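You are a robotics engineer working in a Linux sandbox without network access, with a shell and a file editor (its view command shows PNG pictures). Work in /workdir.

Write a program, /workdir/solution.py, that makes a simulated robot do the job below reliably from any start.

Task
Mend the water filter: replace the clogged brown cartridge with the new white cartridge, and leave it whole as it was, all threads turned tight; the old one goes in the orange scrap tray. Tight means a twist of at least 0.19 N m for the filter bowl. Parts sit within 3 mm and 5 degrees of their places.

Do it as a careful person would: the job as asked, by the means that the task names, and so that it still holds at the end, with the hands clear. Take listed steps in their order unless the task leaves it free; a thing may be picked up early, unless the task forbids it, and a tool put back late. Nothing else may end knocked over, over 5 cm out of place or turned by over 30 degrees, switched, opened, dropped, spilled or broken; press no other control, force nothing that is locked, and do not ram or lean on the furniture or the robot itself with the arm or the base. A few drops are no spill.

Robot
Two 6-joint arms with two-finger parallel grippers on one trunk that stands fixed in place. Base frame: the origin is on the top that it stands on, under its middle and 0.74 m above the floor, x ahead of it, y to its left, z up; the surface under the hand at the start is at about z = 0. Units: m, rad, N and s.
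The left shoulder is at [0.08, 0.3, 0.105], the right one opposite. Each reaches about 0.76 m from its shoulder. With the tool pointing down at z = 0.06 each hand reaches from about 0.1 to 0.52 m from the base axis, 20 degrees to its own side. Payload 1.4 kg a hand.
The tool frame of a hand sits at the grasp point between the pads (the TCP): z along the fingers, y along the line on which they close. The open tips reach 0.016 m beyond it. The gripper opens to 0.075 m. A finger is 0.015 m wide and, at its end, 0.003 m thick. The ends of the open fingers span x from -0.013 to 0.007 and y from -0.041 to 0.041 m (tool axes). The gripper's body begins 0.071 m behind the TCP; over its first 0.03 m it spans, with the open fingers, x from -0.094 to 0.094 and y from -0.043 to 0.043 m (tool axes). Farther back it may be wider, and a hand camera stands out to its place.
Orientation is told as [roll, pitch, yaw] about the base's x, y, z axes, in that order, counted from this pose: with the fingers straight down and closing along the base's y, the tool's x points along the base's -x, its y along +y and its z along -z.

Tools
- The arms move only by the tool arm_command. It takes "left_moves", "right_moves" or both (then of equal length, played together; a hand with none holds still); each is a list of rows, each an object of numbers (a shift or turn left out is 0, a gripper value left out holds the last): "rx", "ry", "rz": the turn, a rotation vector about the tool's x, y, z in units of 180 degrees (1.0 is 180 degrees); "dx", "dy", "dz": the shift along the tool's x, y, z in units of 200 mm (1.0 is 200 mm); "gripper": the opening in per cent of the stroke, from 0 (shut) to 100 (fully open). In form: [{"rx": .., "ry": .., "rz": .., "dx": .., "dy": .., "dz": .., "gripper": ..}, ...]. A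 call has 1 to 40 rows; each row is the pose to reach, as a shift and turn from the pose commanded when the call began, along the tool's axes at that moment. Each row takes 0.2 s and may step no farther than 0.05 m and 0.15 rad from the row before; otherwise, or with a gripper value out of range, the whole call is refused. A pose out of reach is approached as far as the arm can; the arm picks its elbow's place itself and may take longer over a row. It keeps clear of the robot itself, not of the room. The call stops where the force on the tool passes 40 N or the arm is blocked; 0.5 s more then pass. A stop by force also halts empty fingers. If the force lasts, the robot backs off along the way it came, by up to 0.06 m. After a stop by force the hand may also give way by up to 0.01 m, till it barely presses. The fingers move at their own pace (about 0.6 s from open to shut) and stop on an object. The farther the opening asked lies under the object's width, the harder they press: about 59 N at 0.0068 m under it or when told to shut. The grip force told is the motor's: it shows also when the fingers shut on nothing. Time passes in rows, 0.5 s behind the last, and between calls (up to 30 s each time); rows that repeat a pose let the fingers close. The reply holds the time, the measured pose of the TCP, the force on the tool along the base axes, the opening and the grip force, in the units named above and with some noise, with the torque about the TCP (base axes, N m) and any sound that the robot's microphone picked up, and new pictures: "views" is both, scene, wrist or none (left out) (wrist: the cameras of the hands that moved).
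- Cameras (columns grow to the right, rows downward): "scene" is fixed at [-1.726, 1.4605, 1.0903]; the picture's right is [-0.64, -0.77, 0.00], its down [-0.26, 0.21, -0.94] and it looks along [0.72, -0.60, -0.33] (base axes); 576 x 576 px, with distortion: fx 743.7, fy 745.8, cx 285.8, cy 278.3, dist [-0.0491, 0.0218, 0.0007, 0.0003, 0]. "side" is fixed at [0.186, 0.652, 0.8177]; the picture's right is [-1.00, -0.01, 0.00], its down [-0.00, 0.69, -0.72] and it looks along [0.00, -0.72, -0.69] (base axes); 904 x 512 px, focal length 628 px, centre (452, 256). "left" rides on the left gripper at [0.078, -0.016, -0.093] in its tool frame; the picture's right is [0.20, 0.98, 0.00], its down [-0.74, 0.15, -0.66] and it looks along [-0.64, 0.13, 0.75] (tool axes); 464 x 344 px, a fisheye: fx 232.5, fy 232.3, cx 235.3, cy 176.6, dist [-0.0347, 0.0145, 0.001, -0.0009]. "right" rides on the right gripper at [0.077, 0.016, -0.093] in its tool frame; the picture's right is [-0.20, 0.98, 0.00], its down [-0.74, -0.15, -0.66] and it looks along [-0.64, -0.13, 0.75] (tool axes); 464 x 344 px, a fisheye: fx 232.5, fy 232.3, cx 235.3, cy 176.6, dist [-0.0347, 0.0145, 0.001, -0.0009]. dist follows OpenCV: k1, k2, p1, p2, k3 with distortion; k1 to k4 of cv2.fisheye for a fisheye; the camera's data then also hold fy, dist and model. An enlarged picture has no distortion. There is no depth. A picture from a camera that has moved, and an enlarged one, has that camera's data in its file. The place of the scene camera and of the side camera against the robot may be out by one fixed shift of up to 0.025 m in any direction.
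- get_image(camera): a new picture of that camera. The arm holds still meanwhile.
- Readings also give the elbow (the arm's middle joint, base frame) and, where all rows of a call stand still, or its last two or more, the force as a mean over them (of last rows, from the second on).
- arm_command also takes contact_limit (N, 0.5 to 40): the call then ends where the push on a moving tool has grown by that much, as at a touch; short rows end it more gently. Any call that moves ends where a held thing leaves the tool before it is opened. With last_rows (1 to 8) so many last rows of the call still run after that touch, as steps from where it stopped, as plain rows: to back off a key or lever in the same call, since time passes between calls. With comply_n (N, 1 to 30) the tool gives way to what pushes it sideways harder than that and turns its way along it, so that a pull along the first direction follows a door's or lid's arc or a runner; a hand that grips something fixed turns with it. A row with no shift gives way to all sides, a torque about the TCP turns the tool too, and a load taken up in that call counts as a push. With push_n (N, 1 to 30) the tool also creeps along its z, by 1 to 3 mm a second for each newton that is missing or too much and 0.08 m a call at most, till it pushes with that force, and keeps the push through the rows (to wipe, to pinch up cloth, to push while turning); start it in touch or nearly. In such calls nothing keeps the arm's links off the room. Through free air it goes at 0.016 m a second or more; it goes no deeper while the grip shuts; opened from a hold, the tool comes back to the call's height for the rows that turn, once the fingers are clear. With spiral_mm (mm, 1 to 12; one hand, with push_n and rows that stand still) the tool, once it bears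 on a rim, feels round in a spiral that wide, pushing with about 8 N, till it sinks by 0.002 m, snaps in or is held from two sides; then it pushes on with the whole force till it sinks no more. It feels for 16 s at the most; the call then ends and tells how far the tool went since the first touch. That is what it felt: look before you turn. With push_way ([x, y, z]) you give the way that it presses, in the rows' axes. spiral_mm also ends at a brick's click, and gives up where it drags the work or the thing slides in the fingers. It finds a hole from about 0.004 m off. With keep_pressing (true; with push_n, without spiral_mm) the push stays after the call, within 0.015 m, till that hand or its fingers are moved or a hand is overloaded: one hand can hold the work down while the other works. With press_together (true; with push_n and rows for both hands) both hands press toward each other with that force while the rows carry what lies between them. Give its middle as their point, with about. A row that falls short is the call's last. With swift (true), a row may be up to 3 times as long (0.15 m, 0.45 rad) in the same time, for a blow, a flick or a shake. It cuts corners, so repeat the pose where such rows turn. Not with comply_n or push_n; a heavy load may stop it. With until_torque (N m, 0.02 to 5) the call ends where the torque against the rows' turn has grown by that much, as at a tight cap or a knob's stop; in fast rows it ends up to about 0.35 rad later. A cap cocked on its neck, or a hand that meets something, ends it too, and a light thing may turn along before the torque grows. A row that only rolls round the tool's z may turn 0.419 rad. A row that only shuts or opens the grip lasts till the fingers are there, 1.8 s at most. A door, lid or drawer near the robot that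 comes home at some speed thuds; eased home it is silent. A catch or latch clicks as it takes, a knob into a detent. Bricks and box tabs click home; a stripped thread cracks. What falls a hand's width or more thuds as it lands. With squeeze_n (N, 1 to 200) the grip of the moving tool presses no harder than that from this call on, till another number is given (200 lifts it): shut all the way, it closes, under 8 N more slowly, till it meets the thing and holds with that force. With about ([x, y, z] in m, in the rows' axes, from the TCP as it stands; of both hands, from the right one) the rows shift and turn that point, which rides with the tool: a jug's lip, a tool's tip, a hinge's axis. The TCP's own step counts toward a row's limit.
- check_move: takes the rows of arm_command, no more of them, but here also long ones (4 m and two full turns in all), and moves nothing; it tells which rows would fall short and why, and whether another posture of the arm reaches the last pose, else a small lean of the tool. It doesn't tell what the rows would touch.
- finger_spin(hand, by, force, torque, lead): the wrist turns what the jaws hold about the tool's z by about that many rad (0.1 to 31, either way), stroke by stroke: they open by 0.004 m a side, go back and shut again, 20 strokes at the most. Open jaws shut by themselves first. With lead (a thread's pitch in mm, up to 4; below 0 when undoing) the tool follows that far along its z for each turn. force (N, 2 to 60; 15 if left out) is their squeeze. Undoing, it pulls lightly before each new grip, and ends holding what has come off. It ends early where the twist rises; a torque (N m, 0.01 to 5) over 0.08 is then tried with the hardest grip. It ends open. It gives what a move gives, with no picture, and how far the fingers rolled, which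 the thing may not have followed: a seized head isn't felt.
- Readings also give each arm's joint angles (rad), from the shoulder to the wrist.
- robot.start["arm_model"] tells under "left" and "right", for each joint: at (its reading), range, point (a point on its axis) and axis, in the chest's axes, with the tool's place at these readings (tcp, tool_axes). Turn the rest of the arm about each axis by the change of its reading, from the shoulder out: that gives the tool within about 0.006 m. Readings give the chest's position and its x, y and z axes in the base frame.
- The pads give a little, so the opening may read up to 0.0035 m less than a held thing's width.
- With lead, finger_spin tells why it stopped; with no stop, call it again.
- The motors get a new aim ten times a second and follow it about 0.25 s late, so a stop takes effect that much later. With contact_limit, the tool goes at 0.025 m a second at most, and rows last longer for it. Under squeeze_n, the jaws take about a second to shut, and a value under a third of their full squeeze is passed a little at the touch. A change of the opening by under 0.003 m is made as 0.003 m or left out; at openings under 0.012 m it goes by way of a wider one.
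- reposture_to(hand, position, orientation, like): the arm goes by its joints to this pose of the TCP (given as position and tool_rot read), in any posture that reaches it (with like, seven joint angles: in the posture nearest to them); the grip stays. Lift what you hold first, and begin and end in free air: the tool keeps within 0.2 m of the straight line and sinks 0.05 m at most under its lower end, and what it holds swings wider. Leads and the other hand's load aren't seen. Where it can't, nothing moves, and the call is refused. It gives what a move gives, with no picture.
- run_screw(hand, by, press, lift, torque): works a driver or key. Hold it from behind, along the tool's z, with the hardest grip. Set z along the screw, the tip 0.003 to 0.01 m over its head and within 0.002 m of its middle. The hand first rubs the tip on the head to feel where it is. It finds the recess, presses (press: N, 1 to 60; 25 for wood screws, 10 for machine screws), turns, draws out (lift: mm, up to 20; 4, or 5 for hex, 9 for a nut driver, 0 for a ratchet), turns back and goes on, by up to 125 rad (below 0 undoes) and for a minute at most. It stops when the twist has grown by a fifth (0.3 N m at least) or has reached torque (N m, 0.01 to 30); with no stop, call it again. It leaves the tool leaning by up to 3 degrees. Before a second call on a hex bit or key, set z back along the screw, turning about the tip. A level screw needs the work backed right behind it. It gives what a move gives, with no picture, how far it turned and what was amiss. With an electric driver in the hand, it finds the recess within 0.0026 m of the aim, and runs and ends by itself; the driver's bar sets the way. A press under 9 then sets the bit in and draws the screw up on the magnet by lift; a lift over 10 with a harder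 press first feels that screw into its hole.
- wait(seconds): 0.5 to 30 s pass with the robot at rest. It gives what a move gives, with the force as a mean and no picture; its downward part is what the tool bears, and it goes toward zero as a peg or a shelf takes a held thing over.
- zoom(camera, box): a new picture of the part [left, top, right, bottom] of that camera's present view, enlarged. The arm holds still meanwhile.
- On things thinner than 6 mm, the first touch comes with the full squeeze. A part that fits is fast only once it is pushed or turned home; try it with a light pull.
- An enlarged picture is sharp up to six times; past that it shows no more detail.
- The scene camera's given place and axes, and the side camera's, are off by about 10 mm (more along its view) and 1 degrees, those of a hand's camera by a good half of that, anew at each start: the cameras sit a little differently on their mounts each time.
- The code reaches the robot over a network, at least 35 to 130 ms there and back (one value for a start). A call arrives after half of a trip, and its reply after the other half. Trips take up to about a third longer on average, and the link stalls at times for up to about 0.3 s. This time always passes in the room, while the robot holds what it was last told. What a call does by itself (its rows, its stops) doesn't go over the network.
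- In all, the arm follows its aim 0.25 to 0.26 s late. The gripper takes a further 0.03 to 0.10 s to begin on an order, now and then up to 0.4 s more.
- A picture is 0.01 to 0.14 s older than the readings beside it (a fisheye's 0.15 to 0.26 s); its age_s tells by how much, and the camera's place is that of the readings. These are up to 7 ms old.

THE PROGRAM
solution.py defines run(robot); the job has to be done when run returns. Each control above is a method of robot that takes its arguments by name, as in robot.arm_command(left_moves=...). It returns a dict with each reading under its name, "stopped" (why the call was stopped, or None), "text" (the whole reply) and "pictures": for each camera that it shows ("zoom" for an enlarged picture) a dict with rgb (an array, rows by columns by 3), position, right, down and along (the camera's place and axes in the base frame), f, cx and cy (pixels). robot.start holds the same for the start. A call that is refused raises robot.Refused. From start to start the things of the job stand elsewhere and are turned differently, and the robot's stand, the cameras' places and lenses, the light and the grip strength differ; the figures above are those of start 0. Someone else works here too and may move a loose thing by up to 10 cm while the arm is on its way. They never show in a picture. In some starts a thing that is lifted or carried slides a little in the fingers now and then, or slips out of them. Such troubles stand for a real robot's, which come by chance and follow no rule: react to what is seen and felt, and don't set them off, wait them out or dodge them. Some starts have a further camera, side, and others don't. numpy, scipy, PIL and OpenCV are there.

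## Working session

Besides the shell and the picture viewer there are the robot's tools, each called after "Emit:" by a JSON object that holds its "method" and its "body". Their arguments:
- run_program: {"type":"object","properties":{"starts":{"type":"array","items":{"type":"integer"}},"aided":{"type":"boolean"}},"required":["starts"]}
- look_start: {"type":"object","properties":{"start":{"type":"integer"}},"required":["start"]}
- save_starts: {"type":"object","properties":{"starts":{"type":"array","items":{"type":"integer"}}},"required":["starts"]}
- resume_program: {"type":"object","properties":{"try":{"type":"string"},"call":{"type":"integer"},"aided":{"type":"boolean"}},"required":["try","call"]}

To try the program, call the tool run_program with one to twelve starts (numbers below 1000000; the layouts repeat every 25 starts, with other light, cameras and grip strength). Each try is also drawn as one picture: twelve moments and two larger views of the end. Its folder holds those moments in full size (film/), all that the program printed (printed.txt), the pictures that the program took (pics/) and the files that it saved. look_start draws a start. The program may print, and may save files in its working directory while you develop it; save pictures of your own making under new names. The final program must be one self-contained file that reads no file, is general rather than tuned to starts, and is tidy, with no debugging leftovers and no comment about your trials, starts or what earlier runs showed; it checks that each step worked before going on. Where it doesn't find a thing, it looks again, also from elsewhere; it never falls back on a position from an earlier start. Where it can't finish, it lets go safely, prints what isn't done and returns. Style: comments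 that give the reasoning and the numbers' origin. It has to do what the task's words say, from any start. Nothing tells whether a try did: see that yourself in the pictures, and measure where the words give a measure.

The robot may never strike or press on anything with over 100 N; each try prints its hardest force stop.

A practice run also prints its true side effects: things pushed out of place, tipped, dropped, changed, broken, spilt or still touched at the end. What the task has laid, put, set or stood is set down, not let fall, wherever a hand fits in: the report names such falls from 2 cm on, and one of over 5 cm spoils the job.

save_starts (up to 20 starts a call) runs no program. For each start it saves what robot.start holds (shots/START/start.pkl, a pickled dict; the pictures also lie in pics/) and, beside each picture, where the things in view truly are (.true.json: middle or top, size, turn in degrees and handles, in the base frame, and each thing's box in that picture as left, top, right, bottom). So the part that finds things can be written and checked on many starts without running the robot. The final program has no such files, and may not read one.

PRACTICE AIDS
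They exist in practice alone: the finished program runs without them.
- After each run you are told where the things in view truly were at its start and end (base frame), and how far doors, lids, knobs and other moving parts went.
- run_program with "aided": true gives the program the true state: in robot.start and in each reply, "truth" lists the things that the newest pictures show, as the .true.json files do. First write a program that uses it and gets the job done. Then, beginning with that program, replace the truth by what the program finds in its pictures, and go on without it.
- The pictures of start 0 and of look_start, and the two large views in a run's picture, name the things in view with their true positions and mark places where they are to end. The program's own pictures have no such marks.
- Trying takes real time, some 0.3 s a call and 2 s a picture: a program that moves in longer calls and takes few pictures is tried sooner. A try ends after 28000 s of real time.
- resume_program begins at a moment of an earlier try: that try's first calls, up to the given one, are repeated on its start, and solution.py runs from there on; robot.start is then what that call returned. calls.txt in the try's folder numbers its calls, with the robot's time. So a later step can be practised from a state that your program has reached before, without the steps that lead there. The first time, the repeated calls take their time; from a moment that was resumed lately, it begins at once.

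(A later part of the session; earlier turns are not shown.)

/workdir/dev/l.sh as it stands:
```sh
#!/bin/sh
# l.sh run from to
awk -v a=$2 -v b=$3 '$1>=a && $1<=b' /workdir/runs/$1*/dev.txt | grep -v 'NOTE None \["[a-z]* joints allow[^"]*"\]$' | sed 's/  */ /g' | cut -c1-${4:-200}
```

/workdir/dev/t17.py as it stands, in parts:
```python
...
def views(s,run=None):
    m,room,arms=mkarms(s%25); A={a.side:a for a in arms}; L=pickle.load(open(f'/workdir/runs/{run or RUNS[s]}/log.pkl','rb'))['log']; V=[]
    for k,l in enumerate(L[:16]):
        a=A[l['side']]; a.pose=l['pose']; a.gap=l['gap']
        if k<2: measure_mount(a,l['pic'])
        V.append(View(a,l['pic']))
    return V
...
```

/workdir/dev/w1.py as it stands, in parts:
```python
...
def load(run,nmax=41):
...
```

```bash
cd /workdir && cat src/p5.py src/p6.py; sh dev/l.sh 030_start41 0 125 200 | head -120
```

```text
# ------------------------------------------------------------------ search

CELL = 0.007
GRID = np.stack(np.meshgrid(np.arange(-0.35, 0.85, CELL), np.arange(-0.9, 0.9, CELL), [0.0], indexing="ij"), -1)[:, :, 0]


def ramp(x, no, yes):
    return np.clip(2 * (x - no) / (yes - no) - 1, -1, 1)


def tints(view):
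    """Brightness, blueness and redness. Shade and grain move bare wood along the first two only."""
    red, green, blue = np.log(cv2.GaussianBlur(view.rgb, (0, 0), 1).astype(np.float32) + 10).transpose(2, 0, 1)
    return green, blue - red, red + blue / 2 - 1.5 * green


def learn_table(arm, views):
    """Each camera has its own cast, so colours count from that of the table between the arms' feet."""
    patch = GRID[(abs(GRID[..., 0] - 0.13) < 0.1) & (abs(GRID[..., 1]) < 0.25)]
    samples = []
    for view in views:
        column, row = np.rint(view.project(patch[view.shows(patch)])).astype(int).T
        samples.append(np.stack(tints(view), -1)[row, column])
    arm.table_tint = np.median(np.vstack(samples), 0)


def colours(view):
    """How well each pixel fits each colour, from -1 to 1. The limits lie midway between measured values."""
    light, blueness, redness = tints(view)
    blueness, redness = blueness - view.arm.table_tint[1], redness - view.arm.table_tint[2]
    neutral = np.minimum(ramp(blueness, 0.15, 0.35), ramp(blueness, 0.85, 0.65))
    pale = np.minimum(neutral, ramp(light, 4.5, 5.0))
    ink = cv2.blur(cv2.morphologyEx(light, cv2.MORPH_BLACKHAT, np.ones((13, 13))).clip(0, 0.5), (17, 17))
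    return {"wood": np.minimum.reduce([ramp(blueness, 0.35, 0.15), ramp(redness, 0.14, 0.06), ramp(light, 3.8, 4.3)]),
            "grey": neutral, "white": pale, "blue": ramp(blueness, 0.5, 0.9), "green": ramp(redness, -0.15, -0.35),
            "orange": ramp(redness, 0.04, 0.14),
            "print": np.minimum(ramp(ink, 0.02, 0.07), cv2.blur(cv2.dilate(pale, np.ones((9, 9))), (9, 9)))}


def scan(view, pattern, turns):
    """How well a pattern of (colour, points, weight) fits the view at each turn and each cell of the table."""
    fits, layers = colours(view), {}
    score = np.zeros((len(turns),) + GRID.shape[:2], np.float32)
    for colour, points, weight in pattern:
        for z in np.unique(points[:, 2]):
            if z not in layers:
                layers[z] = view.project(GRID + z * UP).astype(np.float32), view.shows(GRID.reshape(-1, 3) + z * UP)
            layer = cv2.remap(fits[colour], layers[z][0], None, cv2.INTER_LINEAR) * layers[z][1].reshape(GRID.shape[:2])
            for k, turn in enumerate(turns):
                for shift in np.rint(points[points[:, 2] == z] @ yawed(turn).T / CELL).astype(int):
                    score[k] += np.roll(layer, -shift[:2], (0, 1)) * (weight / len(points))
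    return score


def bare_table(views):
    """Places with bare wood for 0.06 all round, where the nearer views count for more."""
    wood = [scan(view, [("wood", np.zeros((1, 3)), 1)], np.zeros(1))[0] for view in views]
    weights = [view.shows(GRID.reshape(-1, 3)).reshape(GRID.shape[:2]) / norm(GRID - view.eye, axis=-1)**4 for view in views]
    bare = cv2.blur(np.sum(np.multiply(wood, weights), 0) / (np.sum(weights, 0) + 1e-6), (3, 3)) > 0.3
    wide = CELL * cv2.distanceTransform(bare.astype(np.uint8), cv2.DIST_L2, 5) > 0.06
    return GRID[::4, ::4][wide[::4, ::4]]


def peaks(score, turns, count):
    score = score.copy()
    for _ in range(count):
        k, i, j = np.unravel_index(score.argmax(), score.shape)
        yield float(score[k, i, j]), (GRID[i, j], yawed(turns[k]))
        score[:, max(i - 4, 0):i + 5, max(j - 4, 0):j + 5] = -1


def levelled(view, pose):
    """Where a thing stands, given that it is upright: its seeming lean is the camera's own."""
    level = rot(swing(pose[1][:, 2], UP))
    return (view.eye + level @ (pose[0] - view.eye)) * [1, 1, 0], level @ pose[1]


def search(view, thing, within=None):
    """Sights of a thing anywhere on the table, or within that far of its last place, each with a weight."""
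    score = scan(view, thing.pattern(), thing.turns)
    if within:
        score[:, norm(GRID - thing.pose[0], axis=-1) > within] = -1
    found, shape = [], thing.shape()
    for colour_fit, pose in peaks(score, thing.turns, 2):
        if colour_fit < 0.35:
            break
        # The colours fix the thing's place in the picture. A camera that leans or sits
        # otherwise than it is read moves it along the line of sight.
        ray = pose[0] + thing.pivot - view.eye
        slide = ray / min(ray[2], -0.2 * norm(ray))
        spread = np.hstack([0.04 * np.vstack([np.outer(slide, np.cross(LEVEL, ray)[:, 2]), LEVEL]),
                            0.007 * np.r_[slide, 0, 0, 0][:, None],
                            likely([2.2 * thing.step, 2.2 * thing.step, 0.002], [0.005, 0.005, 0.06])])
        sight = view.fit(shape, pose, spread, thing.pivot, thing.step)
        if sight.match > thing.least_match:
            found.append((colour_fit * sight.match**2 * sight.length / norm(ray), sight))
    return sorted(found, key=lambda pair: -pair[0])[:1]


def place_in(views, thing, within=None):
    """The place on which most of the views agree, or None. Single views are up to 0.04 out."""
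    found = [(weight, levelled(view, sight.pose)) for view in views for weight, sight in search(view, thing, within)]
    if not found:
        return None
    weights, places = np.array([w for w, _ in found]), np.array([pose[0] for _, pose in found])
    yaws = np.array([bearing(pose[1][:, 0]) for _, pose in found])
    near = cdist(places, places) < 0.07
    weights = weights * near[np.argmax(near @ weights)]
    fold = 1 if thing.turns[-1] > np.pi else 2  # most things look the same after half a turn
    return weights @ places / weights.sum(), yawed(np.angle(weights @ np.exp(1j * fold * yaws)) / fold)


# ---------------------------------------------------------------- planning

# A hold: how high over the underside of what is lifted the fingers pinch it, and how far they tilt.
Hold = namedtuple("Hold", "height tilt")
PINCH = np.array([0.0015, 0, 0.01])  # the point between the pads that goes on a part's axis, 0.007 from the tips
AMPLE, ENOUGH = 0.035, 0.01  # clearances
# The soft wrist bears a hard pull or push only if that goes through its pitch axis,
# which lies 0.24 behind the tips and 0.044 aside.
STRAIGHT = 10 * DEG
FROM_BELOW = Hold(0.021, STRAIGHT)  # the hold on the brown cartridge, counted from its spigot's tip
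UPSIDE_DOWN = (BROWN.height + SPIGOT) * UP, np.diag([1.0, -1.0, -1.0])
HANDS = "the two hands"  # where the brown cartridge and its mesh go to be parted


def grasp(hold, yaw):
    """The tool's pose from the middle of the underside of what it holds."""
    R = leaning(yaw, hold.tilt)
    return hold.height * UP - R @ PINCH, R


def holds(parts):
    """Ways to take these parts, the best first. A tilt lets the camera see under them."""
    if parts[0] is BOWL:  # as low as it goes with the cap and the knob 0.011 from the palm
        return [Hold(height, tilt * DEG) for height, tilt in ((0.075, 30), (0.07, 37), (0.065, 45), (0.058, 52), (0.047, 60))]
    if parts[-1] is LOWER_MESH:  # with the tips off the cartridge, which has to come off or go on
        height, tilts = Pile(parts).level(LOWER_MESH) + 0.008, (10, 25, 36)
    elif len(parts) > 1:  # the pads bear on the wider mesh over the lowest cartridge
        height, tilts = Pile(parts).level(RESIN if RESIN in parts else parts[0]) + 0.016, (30, 15, 42, 0)
    else:
        height, tilts = 0.012, (25, 10, 0, 36)
    return [Hold(height, tilt * DEG) for tilt in tilts]


def stand_off(parts, hold):
    """How far the hand draws back until its tips are 0.025 over the parts or beside them."""
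    return min(0.06 / max(np.sin(hold.tilt), 0.01), (Pile(parts).top - hold.height + 0.039) / np.cos(hold.tilt))


def lift_of(parts, pile):
    """How far parts rise to come clear of a pile: the bowl has to pass the strainer's spigot at 0.155."""
    return 0.14 if parts[0] is BOWL and BASE in getattr(pile, "parts", ()) else 0.045


def openings(arm, target, bottom, hold, back, lift):
    """The yaws round a place, 9 degrees apart, and how clear the hand is at each as it comes, lifts and goes."""
    turns = np.arange(-126, 127, 9) * DEG
    p, R = grasp(hold, arm.azimuth(bottom) + turns)
    p = bottom + np.stack([p, backed((p, R), back / 2)[0], backed((p, R), back)[0], p + lift / 2 * UP, p + lift * UP])
    R = np.broadcast_to(R, p.shape + (3,))
    clear = np.minimum(arm.clearance(p, R, target, FULL_OPENING).min(0), AMPLE) - 0.002 * abs(turns)
    for failed in arm.failed:  # what went wrong once is tried again only if nothing else is left
        unlike = norm((arm.joints((p, R)) - failed) * LEVER, axis=-1).min(0)
        clear -= np.maximum(clear - ENOUGH, 0) * 0.9 * np.exp(-(unlike / 0.07)**2)
    return arm.azimuth(bottom) + turns, clear


def access(arm, target, bottom, parts, hold):
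    """The clearance and the yaw with which an arm can best take or leave parts whose underside is at bottom."""
    yaws, clear = openings(arm, target, bottom, hold, stand_off(parts, hold), lift_of(parts, target))
    return clear.max(), yaws[clear.argmax()]


def seat_on(target, parts):
    """Where the underside of parts comes to lie on a pile or in the tray."""
    height = target.floor if isinstance(target, Tray) else Pile(target.parts + parts).level(parts[0])
    return target.pose[0] + height * UP


def ratchet(arms, pile):
    """The arm, hold and yaws for the widest clear strokes on the knob, in whole flats of 45 degrees."""
    choices = []
    for arm, tilt in itertools.product(arms, (36, 42, 30, 48, 55)):
        hold = Hold(BOWL_CAP + 0.012, tilt * DEG)
        yaws, clear = openings(arm, pile, pile.pose[0] + (BOWL_SEAT + 0.003) * UP, hold, 0.045, 0.015)
        for flats in (1, 2, 3):
            for first in range(len(yaws) - 5 * flats):
                least = clear[first:first + 5 * flats + 1].min()
                choices.append((least + 0.012 * flats * (least > 2 * ENOUGH), arm, hold, yaws[first], flats * 45 * DEG))
    score, *choice = max(choices, key=lambda c: c[0])
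    if score < 0:
        raise Trouble("neither hand can turn the knob")
    return choice


def meeting(arm):
    """The place and the yaw at which an arm best holds its load level for the other to pull at it."""
    grid = np.array(list(itertools.product(np.arange(0.12, 0.3, 0.04), (0, -0.05, 0.05), (0.25, 0.3, 0.35), (0, -20, 20))))
    yaws = bearing(arm.other.foot - arm.foot) + grid[:, 3] * DEG
    clear = AMPLE * 2
    for hand, yaw in ((arm, yaws), (arm.other, yaws + np.pi)):
        for back in (0.02, 0.07, 0.12):
            pose = grid[:, :3] - back * heading(yaw), leaning(yaw, 90 * DEG + STRAIGHT)
            clear = np.minimum(clear, hand.clearance(*pose, HANDS, FULL_OPENING))
    k = np.argmax(clear - 0.02 * norm(grid[:, :3] - [0.18, 0, 0.28], axis=1) - 1e-4 * abs(grid[:, 3]))
    return grid[k, :3], yaws[k]
 0 0.0 > survey
 1 3.9 . l n15 p [443.3 296.9 328.5] aim-p [1.5 -1.4 1.5] [-0.2 -1.0 -0.2] F [ 3.1 -0.4 4.6] T [0.0 70.0 40.0] gap 75.1 Y-90/107
 1 3.9 . r n15 p [351.1 -296.8 326.7] aim-p [2.3 0.4 3.3] [0.1 -0.8 0.2] F [ 1.1 -0.4 2.8] T [-10.0 50.0 -20.0] gap 75.1 Y-90/107
 3 8.4 . l n18 p [322.5 299.0 332.3] aim-p [-2.5 1.0 -2.3] [-0.3 0.5 0.9] F [1.4 0.5 1.8] T [20.0 -50.0 -80.0] gap 75.1 Y-90/107
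 6 12.8 . l n17 p [208.0 86.3 332.5] aim-p [1.1 0.7 -2.5] [0.4 0.9 0.8] F [1.2 1.5 2.1] T [-50.0 -20.0 -70.0] gap 75.1 Y-90/107
 9 21.9 . l n39 p [211.0 86.6 333.0] aim-p [-1.9 0.4 -3.0] [0.5 0.6 -0.2] F [ 1.2 -0.4 2.1] T [-50.0 -80.0 -30.0] gap 75.1 Y-90/107
 12 26.3 . l n16 p [322.5 297.8 332.0] aim-p [-2.5 2.2 -2.0] [0.1 0.5 0.6] F [ 0.6 -1.3 1.6] T [-40.0 -40.0 -60.0] gap 75.1 Y-90/107
 15 30.5 . l n16 p [210.9 514.6 331.6] aim-p [-1.8 -1.6 -1.6] [-0.2 -0.0 0.6] F [-1.2 1.9 -2.6] T [40.0 -40.0 -80.0] gap 75.1 Y-90/107
 18 39.4 . l n38 p [211.0 513.9 332.1] aim-p [-1.9 -0.9 -2.1] [-1.0 -0.1 0.8] F [0.9 0.2 2.6] T [70.0 -10.0 -60.0] gap 75.1 Y-90/107
 21 44.8 . l n22 p [322.6 449.3 332.1] aim-p [-2.8 0.7 -2.1] [0.3 0.9 -0.0] F [-0.7 0.3 -1. ] T [-20.0 -70.0 -20.0] gap 75.1 Y-90/107
 23 50.2 . r n23 p [322.5 -302.0 332.4] aim-p [-2.5 2.0 -2.4] [0.4 0.6 0.9] F [ 0.8 -0.8 1.7] T [-40.0 -20.0 -60.0] gap 75.1 Y-90/107
 26 54.5 . r n16 p [212.3 -86.5 331.2] aim-p [-3.2 -0.5 -1.2] [-0.4 0.3 0.8] F [0.4 1.3 2.4] T [40.0 -80.0 -70.0] gap 75.1 Y-90/107
 29 63.3 . r n38 p [211.2 -86.1 331.5] aim-p [-2.1 -0.9 -1.5] [-0.9 0.3 0.7] F [-0.4 0.1 2.2] T [80.0 -40.0 -70.0] gap 75.1 Y-90/107
 32 67.7 . r n17 p [320.8 -300.5 330.7] aim-p [-0.8 0.5 -0.7] [-0.4 0.6 0.6] F [0.2 1.2 2.8] T [20.0 -20.0 -10.0] gap 75.1 Y-90/107
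 35 72.2 . r n17 p [209.8 -513.4 334.5] aim-p [-0.7 0.4 -4.5] [0.6 0.9 0.8] F [ 0.3 -0.5 2.5] T [-50.0 -80.0 -30.0] gap 75.1 Y-90/107
 38 81.2 . r n39 p [208.9 -514.5 332.6] aim-p [0.2 1.5 -2.6] [0.3 0.4 -0.0] F [-0.2 -0.6 2. ] T [-30.0 -60.0 -10.0] gap 75.1 Y-90/107
 41 86.3 . r n20 p [320.4 -451.2 334.0] aim-p [-0.6 1.2 -4.0] [-0.1 1.0 0.0] F [-0.1 0. 2.5] T [20.0 -80.0 10.0] gap 75.1 Y-90/107
 43 98.4 . l n13 p [343.1 450.6 331.6] aim-p [-0.6 -0.4 -1.6] [-0.3 0.1 0.8] F [0.1 0.5 1.8] T [20.0 0.0 -60.0] gap 75.1 Y-90/107
 46 102.9 . l n18 p [344.5 148.1 333.9] aim-p [-2.0 1.7 -3.9] [0.3 0.8 0.5] F [ 0.2 -0.1 1.2] T [-20.0 -20.0 -30.0] gap 75.1 Y-90/107
 49 107.1 . l n16 p [105.5 41.6 333.9] aim-p [-0.4 2.3 -3.9] [0.8 0.4 0.6] F [1.2 1.6 1.1] T [-70.0 -50.0 -10.0] gap 75.1 Y-90/107
 52 114.2 . l n29 p [107.8 45.7 331.3] aim-p [-2.7 -1.8 -1.3] [0.1 0.6 -0.1] F [ 0.6 -1.2 2.3] T [60.0 -10.0 20.0] gap 75.1 Y-90/107
 55 118.4 . l n16 p [343.7 147.4 332.4] aim-p [-1.2 2.4 -2.4] [0.1 0.5 0.5] F [-0.7 1.1 -0.4] T [10.0 -20.0 -70.0] gap 75.1 Y-90/107
 58 122.8 . l n17 p [344.9 448.9 331.4] aim-p [-2.4 1.3 -1.4] [-0.2 0.2 0.7] F [-1.4 -1. -1.5] T [40.0 -50.0 -40.0] gap 75.1 Y-90/107
 61 127.3 . l n18 p [148.1 545.8 331.4] aim-p [0.8 -1.5 -1.4] [-0.8 -0.5 0.2] F [ 0.4 -0.4 -0.5] T [40.0 30.0 10.0] gap 75.1 Y-90/107
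 64 130.3 . l n10 p [318.4 446.8 328.8] aim-p [1.4 3.2 1.2] [1.0 0.0 -0.1] F [-0.2 -0.2 1.1] T [-100.0 -10.0 40.0] gap 75.1 Y-90/107
 66 133.6 . r n12 p [342.4 -453.4 333.4] aim-p [0.1 3.2 -3.4] [0.9 0.5 0.3] F [-0.2 1.1 1.2] T [-40.0 10.0 -30.0] gap 75.1 Y-90/107
 69 137.9 . r n17 p [344.4 -151.8 332.3] aim-p [-1.9 2.0 -2.3] [-0.4 0.6 0.6] F [-1.1 0.1 0.6] T [20.0 -30.0 -60.0] gap 75.1 Y-90/107
 72 141.8 . r n15 p [107.1 -41.2 331.9] aim-p [-2.0 -2.7 -1.9] [-0.3 0.0 0.7] F [0.3 1.3 2.8] T [60.0 -20.0 -60.0] gap 75.1 Y-90/107
 75 147.4 . r n23 p [106.8 -41.4 332.4] aim-p [-1.7 -2.5 -2.4] [-0.9 -0.2 0.7] F [-0.4 1.1 2.5] T [70.0 0.0 -60.0] gap 75.1 Y-90/107
 78 151.8 . r n17 p [344.8 -149.1 332.5] aim-p [-2.3 -0.7 -2.5] [-0.6 0.5 0.4] F [0.7 1.3 0.8] T [20.0 -50.0 -40.0] gap 75.1 Y-90/107
 81 156.3 . r n18 p [343.6 -451.8 333.5] aim-p [-1.1 1.6 -3.5] [0.2 0.9 0.4] F [ 0.4 -0.7 1.6] T [-30.0 -60.0 -30.0] gap 75.1 Y-90/107
 84 160.8 . r n18 p [148.0 -546.3 332.4] aim-p [0.9 2.0 -2.4] [1.1 -0.2 -0.1] F [ 0.5 -0.2 0.6] T [-110.0 20.0 -20.0] gap 75.1 Y-90/107
 87 163.9 . r n11 p [320.0 -448.7 331.7] aim-p [-0.2 -1.3 -1.7] [-0.2 0.3 0.1] F [-0.6 0.6 2.2] T [40.0 0.0 0.0] gap 75.1 Y-90/107
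 87 163.9 > recover
 87 163.9 STEP ['bas+bro+low+res+upp+car+str+bow', 'whi'] [None, None]
 87 163.9 > unscrew
 88 170.0 . r n1 g100 200 p [320.0 -448.7 331.2] aim-p [-0.2 -1.3 -1.2] [-0.2 0.3 0.1] F [ 0.3 -0.1 -0.3] T [20.0 -40.0 10.0] gap 75.1 Y-90/107
 90 176.6 . r n27 p [118.8 -90.9 223.0] aim-p [-0.5 -2.4 -1.0] [-0.9 0.3 0.4] F [-1. -0.8 1.9] T [20.0 -70.0 -50.0] gap 75.1 Y-90/107
 91 176.6 LOOK r tray(204 -241 14 t0) whit(60 -147 16 t0) brow(165 -70 58 t0) mesh(165 -70 76 t0) resi(165 -70 93 t0) bowl(165 -70 107 t0 y-90) mesh(165 -70 111 t0) carb(165 -70 128 t0) top (165 -70 1
 91 176.6 fit 0.38 L0.52 at [167.0 -115.4 -8.0] moved [0.6 -39.2 -8.0] lean [0.5 5.5] <- find
 91 176.6 fit 0.64 L0.71 at [204.7 -121.4 -2.6] moved [22.7 -19.4 -2.6] lean [-0.2 7.4] <- search
 91 176.6 ! TROUBLE the filter stands 0.041 m from where it was seen
 91 176.6 > recover
 91 176.6 STEP ['bas+bro+low+res+upp+car+str+bow', 'whi'] [None, None]
 91 176.6 > unscrew
 93 183.8 . r n27 p [321.9 -451.4 332.7] aim-p [-2.1 1.4 -2.7] [0.9 0.6 -0.0] F [-0.3 0.3 -0.5] T [-60.0 -60.0 10.0] gap 75.1 Y-90/107
 94 184.7 . l n1 g100 200 p [319.4 448.4 328.9] aim-p [0.4 1.6 1.1] [0.8 -0.1 0.1] F [-0.3 -0.6 0.3] T [-20.0 50.0 10.0] gap 75.1 Y-90/107
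 96 190.6 . l n26 p [222.9 -54.9 232.2] aim-p [-2.2 -0.6 -0.7] [0.2 0.4 -0.8] F [-0.3 1.2 -0.7] T [-30.0 -30.0 60.0] gap 75.1 Y-90/107
 97 190.6 LOOK l tray(204 -241 14 t0) whit(60 -147 16 t0) brow(165 -70 58 t0) mesh(165 -70 76 t0) resi(165 -70 93 t0) bowl(165 -70 107 t0 y-90) mesh(165 -70 111 t0) carb(165 -70 128 t0) top (165 -70 1
 97 190.6 fit 0.28 L0.70 at [220.0 -88.6 7.1] moved [16.1 3.2 7.1] lean [-3.1 0.3] <- find
 97 190.6 fit 0.51 L0.60 at [163.2 -68.1 -2.0] moved [2.2 -8.1 -2.0] lean [1.6 1.0] <- search
 97 190.6 ! TROUBLE the filter stands 0.044 m from where it was seen
 97 190.6 > recover
 97 190.6 STEP ['bas+bro+low+res+upp+car+str+bow', 'whi'] [None, None]
 97 190.6 > unscrew
 99 197.1 . l n26 p [318.3 449.1 328.0] aim-p [1.5 0.9 2.0] [0.1 -0.6 0.8] F [1.8 1.4 1.5] T [20.0 50.0 -90.0] gap 75.1 Y-90/107
 100 197.9 . r n1 g100 200 p [321.4 -451.7 331.9] aim-p [-1.6 1.7 -1.9] [0.6 0.4 -0.0] F [ 0. 1.9 -0.7] T [-40.0 -60.0 10.0] gap 75.1 Y-90/107
 102 203.8 . r n25 p [127.5 -75.9 229.3] aim-p [-0.1 -3.4 -2.3] [-0.9 0.4 0.2] F [-0.7 -0.9 0.3] T [40.0 0.0 -10.0] gap 75.1 Y-90/107
 103 203.8 LOOK r tray(204 -241 14 t0) whit(60 -147 16 t0) brow(165 -70 58 t0) mesh(165 -70 76 t0) resi(165 -70 93 t0) bowl(165 -70 107 t0 y-90) mesh(165 -70 111 t0) carb(165 -70 128 t0) top (165 -70 
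 103 203.8 fit 0.26 L0.68 at [176.4 -44.3 2.2] moved [6.0 19.4 2.2] lean [-0.5 -3.6] <- find
 103 203.8 fit 0.52 L0.78 at [195.3 -123.7 -3.1] moved [6.3 -14.7 -3.1] lean [1.7 7.1] <- search
 103 203.8 ! TROUBLE the filter stands 0.044 m from where it was seen
 103 203.8 > recover
 103 203.8 STEP ['bas+bro+low+res+upp+car+str+bow', 'whi'] [None, None]
 103 203.8 > unscrew
 105 209.9 . r n24 p [317.4 -449.6 328.3] aim-p [2.4 -0.4 1.7] [-0.3 -0.7 0.9] F [-0.3 0.8 -1.5] T [30.0 60.0 -40.0] gap 75.1 Y-90/107
 106 210.7 . l n1 g100 200 p [318.2 449.3 327.9] aim-p [1.6 0.7 2.1] [0.1 -0.6 0.7] F [0. 0.3 0.5] T [-20.0 50.0 -40.0] gap 75.1 Y-90/107
 108 216.7 . l n26 p [222.9 -54.8 231.6] aim-p [-3.5 -2.2 -0.1] [-0.1 0.2 -0.8] F [-1.9 3.3 -3.7] T [-30.0 -60.0 30.0] gap 75.1 Y-90/107
 109 216.7 LOOK l tray(204 -241 14 t0) whit(60 -147 16 t0) brow(165 -70 58 t0) mesh(165 -70 76 t0) resi(165 -70 93 t0) bowl(165 -70 107 t0 y-90) mesh(165 -70 111 t0) carb(165 -70 128 t0) top (165 -70 
 109 216.7 fit 0.24 L0.66 at [219.8 -86.6 6.9] moved [17.2 6.6 6.9] lean [-3.2 -0.4] <- find
 109 216.7 fit 0.52 L0.62 at [163.3 -65.6 -1.2] moved [2.3 -5.6 -1.2] lean [1.5 0.3] <- search
 109 216.7 ! TROUBLE the filter stands 0.043 m from where it was seen
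 109 216.7 > recover
 109 216.7 STEP ['bas+bro+low+res+upp+car+str+bow', 'whi'] [None, None]
 109 216.7 > unscrew
 111 223.0 . l n26 p [318.8 449.0 328.0] aim-p [1.0 1.0 2.0] [0.2 -0.8 1.0] F [ 0.8 -0.8 0.7] T [-10.0 60.0 -40.0] gap 75.1 Y-90/107
 112 223.8 . r n1 g100 200 p [317.8 -449.7 329.0] aim-p [2.0 -0.3 1.0] [-0.2 -0.6 0.8] F [-0.2 1. -0.3] T [30.0 50.0 -80.0] gap 75.1 Y-90/107
 114 229.7 . r n25 p [127.7 -77.8 228.6] aim-p [-0.6 -2.0 -1.6] [-0.8 0.3 0.3] F [-1.3 0.6 2. ] T [60.0 -30.0 -30.0] gap 75.1 Y-90/107
 115 229.7 LOOK r tray(204 -241 14 t0) whit(60 -147 16 t0) brow(165 -70 58 t0) mesh(165 -70 76 t0) resi(165 -70 93 t0) bowl(165 -70 107 t0 y-90) mesh(165 -70 111 t0) carb(165 -70 128 t0) top (165 -70 
 115 229.7 fit 0.24 L0.51 at [154.9 -47.8 4.5] moved [-15.2 16.3 4.5] lean [4.7 -4.0] <- find
 115 229.7 fit 0.54 L0.78 at [195.3 -123.4 -3.2] moved [6.3 -14.4 -3.2] lean [1.7 7.0] <- search
 115 229.7 ! TROUBLE the filter stands 0.044 m from where it was seen
 115 229.7 > recover
 115 229.7 STEP ['bas+bro+low+res+upp+car+str+bow', 'whi'] [None, None]
 115 229.7 > unscrew
 117 235.8 . r n24 p [317.6 -450.5 327.8] aim-p [2.2 0.5 2.2] [-0.6 -0.8 0.7] F [-1. 1.4 -2.8] T [60.0 80.0 -30.0] gap 75.1 Y-90/107
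 118 236.6 . l n1 g100 200 p [318.7 449.2 328.5] aim-p [1.1 0.8 1.5] [0.1 -0.7 0.8] F [ 0.4 0.8 -0.3] T [-30.0 60.0 -40.0] gap 75.1 Y-90/107
 120 242.5 . l n26 p [222.0 -56.4 231.6] aim-p [-2.5 -0.5 -0.1] [0.0 0.5 -0.6] F [-3.1 3.4 -3.4] T [10.0 -10.0 30.0] gap 75.1 Y-90/107
 121 242.5 LOOK l tray(204 -241 14 t0) whit(60 -147 16 t0) brow(165 -70 58 t0) mesh(165 -70 76 t0) resi(165 -70 93 t0) bowl(165 -70 107 t0 y-90) mesh(165 -70 111 t0) carb(165 -70 128 t0) top (165 -70 
 121 242.5 fit 0.24 L0.68 at [218.6 -93.1 2.6] moved [16.0 -0.0 2.6] lean [-4.6 -1.2] <- find
 121 242.5 fit 0.53 L0.60 at [164.0 -66.6 -1.3] moved [3.0 -6.6 -1.3] lean [1.3 0.5] <- search
 121 242.5 ! TROUBLE the filter stands 0.043 m from where it was seen
 121 242.5 > recover
 121 242.5 STEP ['bas+bro+low+res+upp+car+str+bow', 'whi'] [None, None]
 121 242.5 > unscrew
 123 248.9 . l n26 p [318.8 448.4 328.1] aim-p [1.0 1.6 1.9] [0.3 -0.7 0.9] F [0.7 0.4 2.7] T [30.0 40.0 -30.0] gap 75.1 Y-90/107
 124 249.7 . r n1 g100 200 p [317.7 -450.6 328.6] aim-p [2.1 0.6 1.4] [-0.5 -0.6 0.6] F [-0.2 0.7 0.5] T [50.0 30.0 -40.0] gap 75.1 Y-90/107
```

```bash
cd /workdir && python3 dev/v.py 030_start41 91 97 103 && cat dev/v.py | head -50
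```

```text
# v.py run n1 n2 ... : overlays of the fits in these pictures
exec(open('/workdir/dev/off.py').read()); use('p1','p2','p3','p4','p5')
def load(run):
    return pickle.load(open(glob.glob(f'/workdir/runs/{run}*/views.pkl')[0],'rb'))
class FA: pass
def mkview(r):
    a=FA(); a.gap=r['gap']; a.camera=r['camera']; a.given_camera=r['given']; a.table_tint=r['tint']; return View(a,r['pic'])
if __name__=='__main__':
    R={r['n']:r for r in load(sys.argv[1])}; ims=[]; k=float(__import__('os').environ.get('K',1.4))
    for n in sys.argv[2:]:
        n,_,w=n.partition(':'); r=R[min(R,key=lambda m:abs(m-int(n)))]; v=mkview(r); im=up(v.rgb,k); F=r['fits']
        if w: F=[F[int(i)] for i in w.split(',') if i!='x']
        for i,f in enumerate(F):
            v.screens=[(Shape(**s),p) for s,p in f[5]]; dots(im,v.outline(Shape(**f[0]),f[2],np.zeros(3),.003)[0],k,[(255,255,0),(255,0,255),(0,255,255),(255,0,0)][i%4],10)
        cv2.putText(im,'%d %s'%(r['n'],' '.join('%.2f'%f[3] for f in F)),(5,20),0,.6,(0,255,0),2); ims.append(im)
    sheet(ims,3 if len(ims)>4 else 2)
```

View /workdir/pics/m.png

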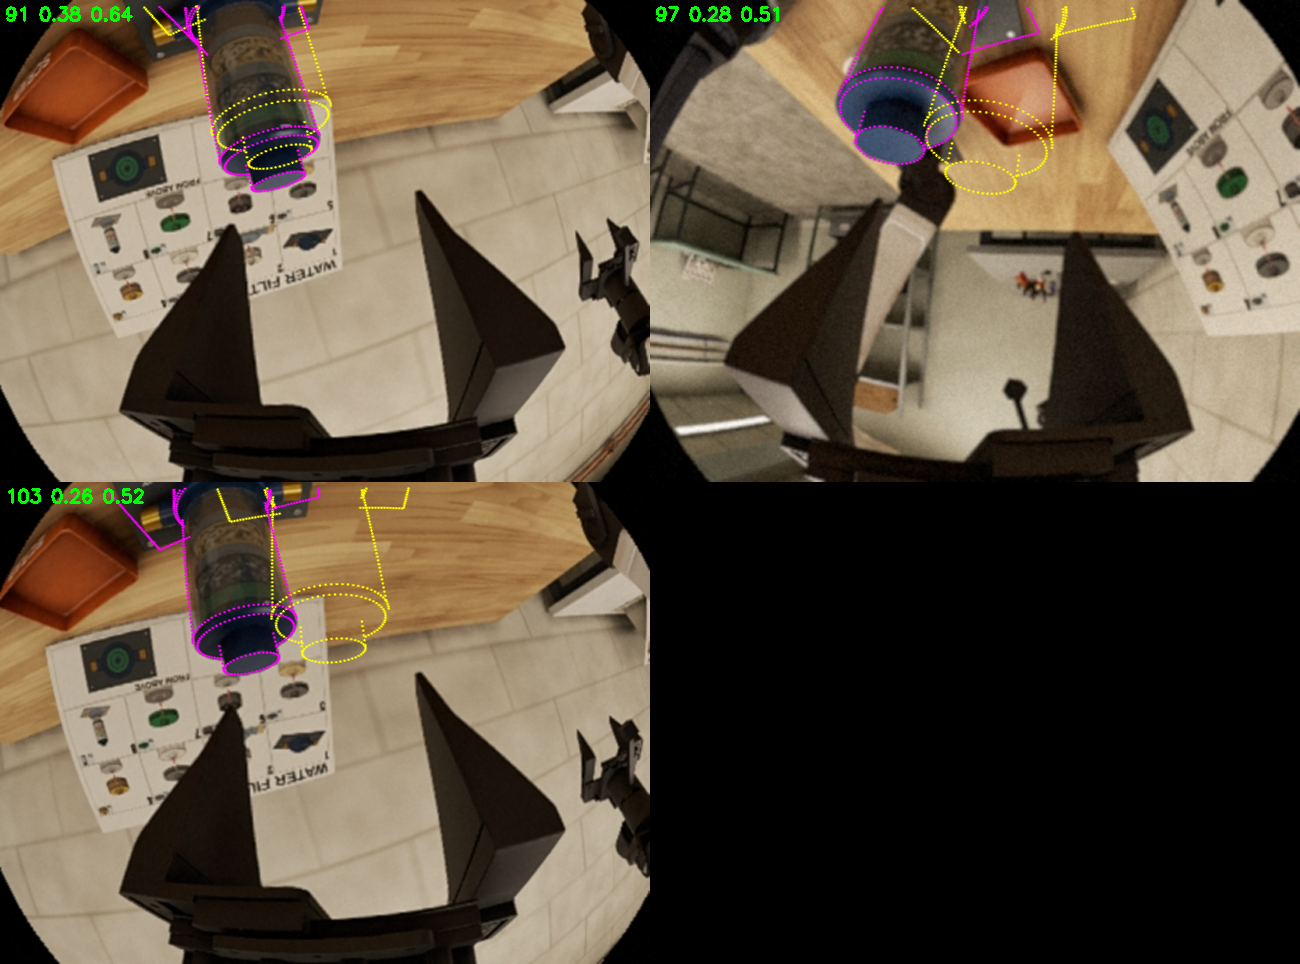

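```bash
cd /workdir && cat dev/off.py; cat dev/w1.py; cat dev/s1.py; ls runs | tail -30; python3 - <<'E'
import pickle
v=pickle.load(open('/workdir/runs/030_start41/views.pkl','rb'))
print(len(v)); print(v[0].keys()); 
for t in v[3]['truth']: print(t)
E
```

```text
import sys,json,glob,pickle,time
def use(*fs):
    for f in fs: exec(compile(open(f'/workdir/src/{f}.py').read(),f,'exec'),globals())
def truth(s):
    T={}
    for f in glob.glob(f'/workdir/shots/{s%25}/pics/*.true.json'):
        for t in json.load(open(f))['things']:
            if 'centre' in t: T[t['name']]=(np.array(t['centre'][:2]+[0.]),np.radians(t['yaw']))
    return dict(filter=T['filter bowl'],white=T['white cartridge'],tray=T['orange scrap tray'],leaflet=T['filter leaflet'])
class Fake:
    def __init__(s,n): s.start=pickle.load(open(f'/workdir/shots/{n}/start.pkl','rb'))
from PIL import Image
def up(rgb,k): return np.ascontiguousarray(cv2.resize(rgb,None,fx=k,fy=k,interpolation=cv2.INTER_CUBIC if k>1 else cv2.INTER_AREA))
def sheet(ims,cols,f='/workdir/pics/m.png'):
    h=max(i.shape[0] for i in ims); w=max(i.shape[1] for i in ims); W=np.zeros((h*((len(ims)+cols-1)//cols),w*cols,3),np.uint8)
    for n,i in enumerate(ims): W[n//cols*h:n//cols*h+i.shape[0],n%cols*w:n%cols*w+i.shape[1]]=i
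    Image.fromarray(W).save(f)
import numpy as np
np.set_printoptions(precision=4,suppress=True,linewidth=200)
class Mock(Fake):
    """perfect kinematics, blank pictures"""
    class Refused(Exception): pass
    def __init__(s,n):
        super().__init__(n); s.t=0; s.calls=0; s.fr=1; s.Q={}; s.R={}
        s.P={k:(np.array(s.start[k+'_position'],float),Rotation.from_euler('xyz',s.start[k+'_tool_rot']).as_matrix()@DOWN) for k in('left','right')}; s.G={k:.075 for k in s.P}
    def reply(s):
        r=dict(stopped=None,text='',t=s.t,pictures={})
        for k,(p,R) in {**s.P,**s.R}.items(): r.update({k+'_position':p,k+'_tool_rot':Rotation.from_matrix(R@DOWN).as_euler('xyz'),k+'_ft_force':[0,0,0],k+'_torque':[0,0,0],k+'_finger_gap':s.G[k]})
        return r
    def arm_command(s,**kw):
        s.calls+=1; n=0
        for k in s.P:
            rows=kw.get(k+'_moves')
            if not rows: continue
            assert len(rows)<=40; a=last=s.P[k]; n=len(rows)
            for r in rows:
                P=compose(a,(np.array([r.get(x,0) for x in('dx','dy','dz')])*.2,rot(np.array([r.get(x,0) for x in('rx','ry','rz')])*np.pi)))
                assert norm(P[0]-last[0])<=.05 and norm(rotvec(P[1]@last[1].T))<=.15,('step',norm(P[0]-last[0]),norm(rotvec(P[1]@last[1].T))); last=P
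                if 'gripper' in r: s.G[k]=r['gripper']*.00075
                if s.fr:
                    foot=np.array(s.start['arm_model'][k]['point'][0])*[1,1,0]; qa=solve_arm(foot,*P)[0]; f=s.fr*np.array([.2,.24,.2,.75,.68,.75])*DEG
                    s.Q[k]=np.clip(s.Q.get(k,qa),qa-f,qa+f); s.R[k]=tool_at(foot,s.Q[k])
            s.P[k]=last
        s.t+=.2*n+.7
        return s.reply()
    def check_move(s,**kw): return dict(text='every row is in reach')
    def get_image(s,camera): return dict(pictures={camera:s.start['pictures'][camera]},text='')
    def wait(s,seconds): return s.reply()
def mkarms(s):
    m=Mock(s); room=fixtures(); arms=[Arm(m,h,room) for h in ('left','right')]; arms[0].other,arms[1].other=arms[::-1]; return m,room,arms
def dots(im,uv,k=1,col=(255,255,0),r=12):
    for u in uv: cv2.circle(im,tuple(np.round(((u+0.5)*k-0.5)*16).astype(int)),r,col,-1,cv2.LINE_AA,4)
    return im
def overlay(v,shape,pose,im=None,k=1,col=(255,255,0),step=.003):
    im=up(v.rgb,k) if im is None else im
    return dots(im,v.outline(shape,pose,np.zeros(3),step)[0],k,col)
def maskim(v):
    g=np.stack(np.meshgrid(np.linspace(-1.1,1.1,400),np.linspace(-.8,.8,300)),-1).reshape(-1,2); t=norm(g,axis=1)[:,None]
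    X=v.eye+np.c_[g/t*np.sin(t),np.cos(t)]@v.axes.T; sh=v.shows(X); im=v.rgb.copy(); uv=np.rint(v.project(X[~sh])).astype(int)
    ok=(uv>=0).all(1)&(uv<[464,344]).all(1); uv=uv[ok][::3]; im[uv[:,1],uv[:,0]]=(0,255,255); return im
exec(open('/workdir/dev/off.py').read()); use('p1','p2','p3','p4','p5')
class A: pass
def load(run,nmax=41):
    out=[]
    for r in pickle.load(open(f'/workdir/runs/{run}/views.pkl','rb')):
        if r['n']>nmax: break
        a=A(); a.given_camera=r['given']; a.camera=r['camera']; a.gap=r['gap']; a.side=r['side']; out.append(View(a,r['pic']))
    for side in('left','right'):
        vs=[v for v in out if v.arm.side==side]; learn_table(vs[0].arm,vs)
        for v in vs: v.arm.table_tint=vs[0].arm.table_tint
    return out
if __name__=='__main__':
  ims=[]
  for run in sorted(glob.glob('/workdir/runs/029*')+glob.glob('/workdir/runs/026*')):
    run=run.split('/')[-1]; n=int(run.split('start')[1]); views=load(run); T=truth(n)
    wood = [scan(view, [("wood", np.zeros((1, 3)), 1)], np.zeros(1))[0] for view in views]
    weights = [view.shows(GRID.reshape(-1, 3)).reshape(GRID.shape[:2]) / norm(GRID - view.eye, axis=-1)**4 for view in views]
    m=np.sum(np.multiply(wood, weights), 0) / (np.sum(weights, 0) + 1e-6)
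    im=cv2.applyColorMap(((m+1)*127).astype(np.uint8),cv2.COLORMAP_VIRIDIS)[...,::-1].copy()
    nn=heading(T['filter'][1]+np.pi/2); d=(GRID-T['filter'][0])@nn; im[abs(d-.5)<.004]=(255,0,0)
    P=bare_table(views); print(run,np.sort((P-T['filter'][0])@nn)[[-1,-3,-8]]+.06)
    ims.append(up(im[::-1,::-1],1.5))
  sheet(ims,3)
# load a state into a mock job
exec(open('/workdir/dev/off.py').read()); use('p1','p2','p3','p4','p5','p6'); exec(compile(open('/workdir/src/p7.py').read()+open('/workdir/src/p8.py').read(),'p78','exec'))
PARTS={p.name:p for p in CLOGGED+[WHITE]}
def pload(d):
    if not d: return None
    p=Pile([]); vars(p).update(d); p.parts=[PARTS[n] for n in d['parts']]; return p
def state(run,n):
    st=pickle.load(open(f'/workdir/runs/{run}/state_{n}.pkl','rb')); m=Mock(int(run.split('start')[1])%25); s=Job(m)
    s.piles=[pload(p) for p in st['piles']]; s.filter=s.piles[0]; s.tray.pose=st['tray']; s.leaflet.pose=st['leaflet']; vars(s).update(st['job'])
    for a,(h,hold,v) in zip(s.arms,st['arms']): vars(a).update(v); a.held=pload(h); a.hold=hold and Hold(*hold); m.P[a.side]=a.aim; m.G[a.side]=a.gap
    for th in (s.tray,s.leaflet,*s.piles): s.place(th,th.pose)
    s.room['wall']=wall_behind(s.filter.pose,s.leaflet.pose)
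    return s
def why(a,p,R,target):
    c,r,room=a.body(p,R,FULL_OPENING); o=a.other.body(*a.other.rest,FULL_OPENING); o[1][5]=.09
    ob={**a.room,'arm':balls(*o[:2]),'ofoot':post(a.other.foot,.05,.1)}; d={'room':.3*(room-.03)}
    for k,f in ob.items():
        part=slice(1,13 if k is target else 26 if k=='table' else None); v=f(c[part])-r[part]; d[getattr(k,'name',k)+'#%d'%(v.argmin()+1)]=v.min()
    d['ownfoot']=(post(a.foot,.05,.14)(c[13:])-r[13:]).min(); d['ownupper']=(rod(c[:1],c[5:6],.036)(c[13:])-r[13:]).min()
    k=min(d,key=d.get); return '%s:%d'%(k,d[k]*1000)
021_start0
022_start4
022_start6
023_start4
024_start4
025_start4
026_start0
026_start1
026_start3
026_start6
026_start7
026_start8
027_start8
028_start7
029_start25
029_start26
029_start27
029_start31
029_start33
029_start34
030_start28
030_start35
030_start36
030_start37
030_start38
030_start39
030_start41
030_start44
030_start47
030_start51
112
dict_keys(['n', 'side', 'pic', 'gap', 'camera', 'given', 'tint', 'fits', 'truth'])
{'name': 'white cartridge', 'centre': [0.06, -0.147, 0.016], 'size': [0.052, 0.052, 0.032], 'yaw': -34.0, 'tilt': 0, 'foot_top_z': [0.0, 0.032]}
{'name': 'mesh screen', 'centre': [0.165, -0.07, 0.076], 'size': [0.055, 0.055, 0.017], 'yaw': -90.0, 'tilt': 0, 'foot_top_z': [0.067, 0.084]}
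{'name': 'resin cartridge', 'centre': [0.165, -0.07, 0.093], 'size': [0.052, 0.052, 0.032], 'yaw': -90.0, 'tilt': 0, 'foot_top_z': [0.077, 0.109]}
{'name': 'mesh screen', 'centre': [0.165, -0.07, 0.111], 'size': [0.055, 0.055, 0.017], 'yaw': -90.0, 'tilt': 0, 'foot_top_z': [0.102, 0.119]}
{'name': 'carbon cartridge', 'centre': [0.165, -0.07, 0.128], 'size': [0.052, 0.052, 0.032], 'yaw': -90.0, 'tilt': 0, 'foot_top_z': [0.112, 0.144]}
{'name': 'top strainer', 'centre': [0.165, -0.07, 0.146], 'size': [0.055, 0.055, 0.018], 'yaw': -90.0, 'tilt': 0, 'foot_top_z': [0.137, 0.155]}
{'name': 'filter bowl', 'centre': [0.165, -0.07, 0.107], 'size': [0.068, 0.068, 0.145], 'yaw': -90.0, 'tilt': 0, 'foot_top_z': [0.034, 0.18]}
{'name': 'clogged brown cartridge', 'centre': [0.165, -0.07, 0.058], 'size': [0.052, 0.052, 0.032], 'yaw': -90.0, 'tilt': 0, 'foot_top_z': [0.042, 0.074]}
{'name': 'orange scrap tray', 'top': [0.204, -0.241, 0.004], 'size': [0.116, 0.096], 'yaw': -71.0}
{'name': 'filter leaflet', 'centre': [0.452, -0.164, 0.133], 'size': [0.42, 0.193, 0.265], 'yaw': -102.0, 'tilt': 0, 'foot_top_z': [0.0, 0.265]}
{'name': 'orange scrap tray', 'centre': [0.204, -0.241, 0.014], 'size': [0.13, 0.11, 0.028], 'yaw': -71.0, 'tilt': 0, 'foot_top_z': [0.0, 0.028]}
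```

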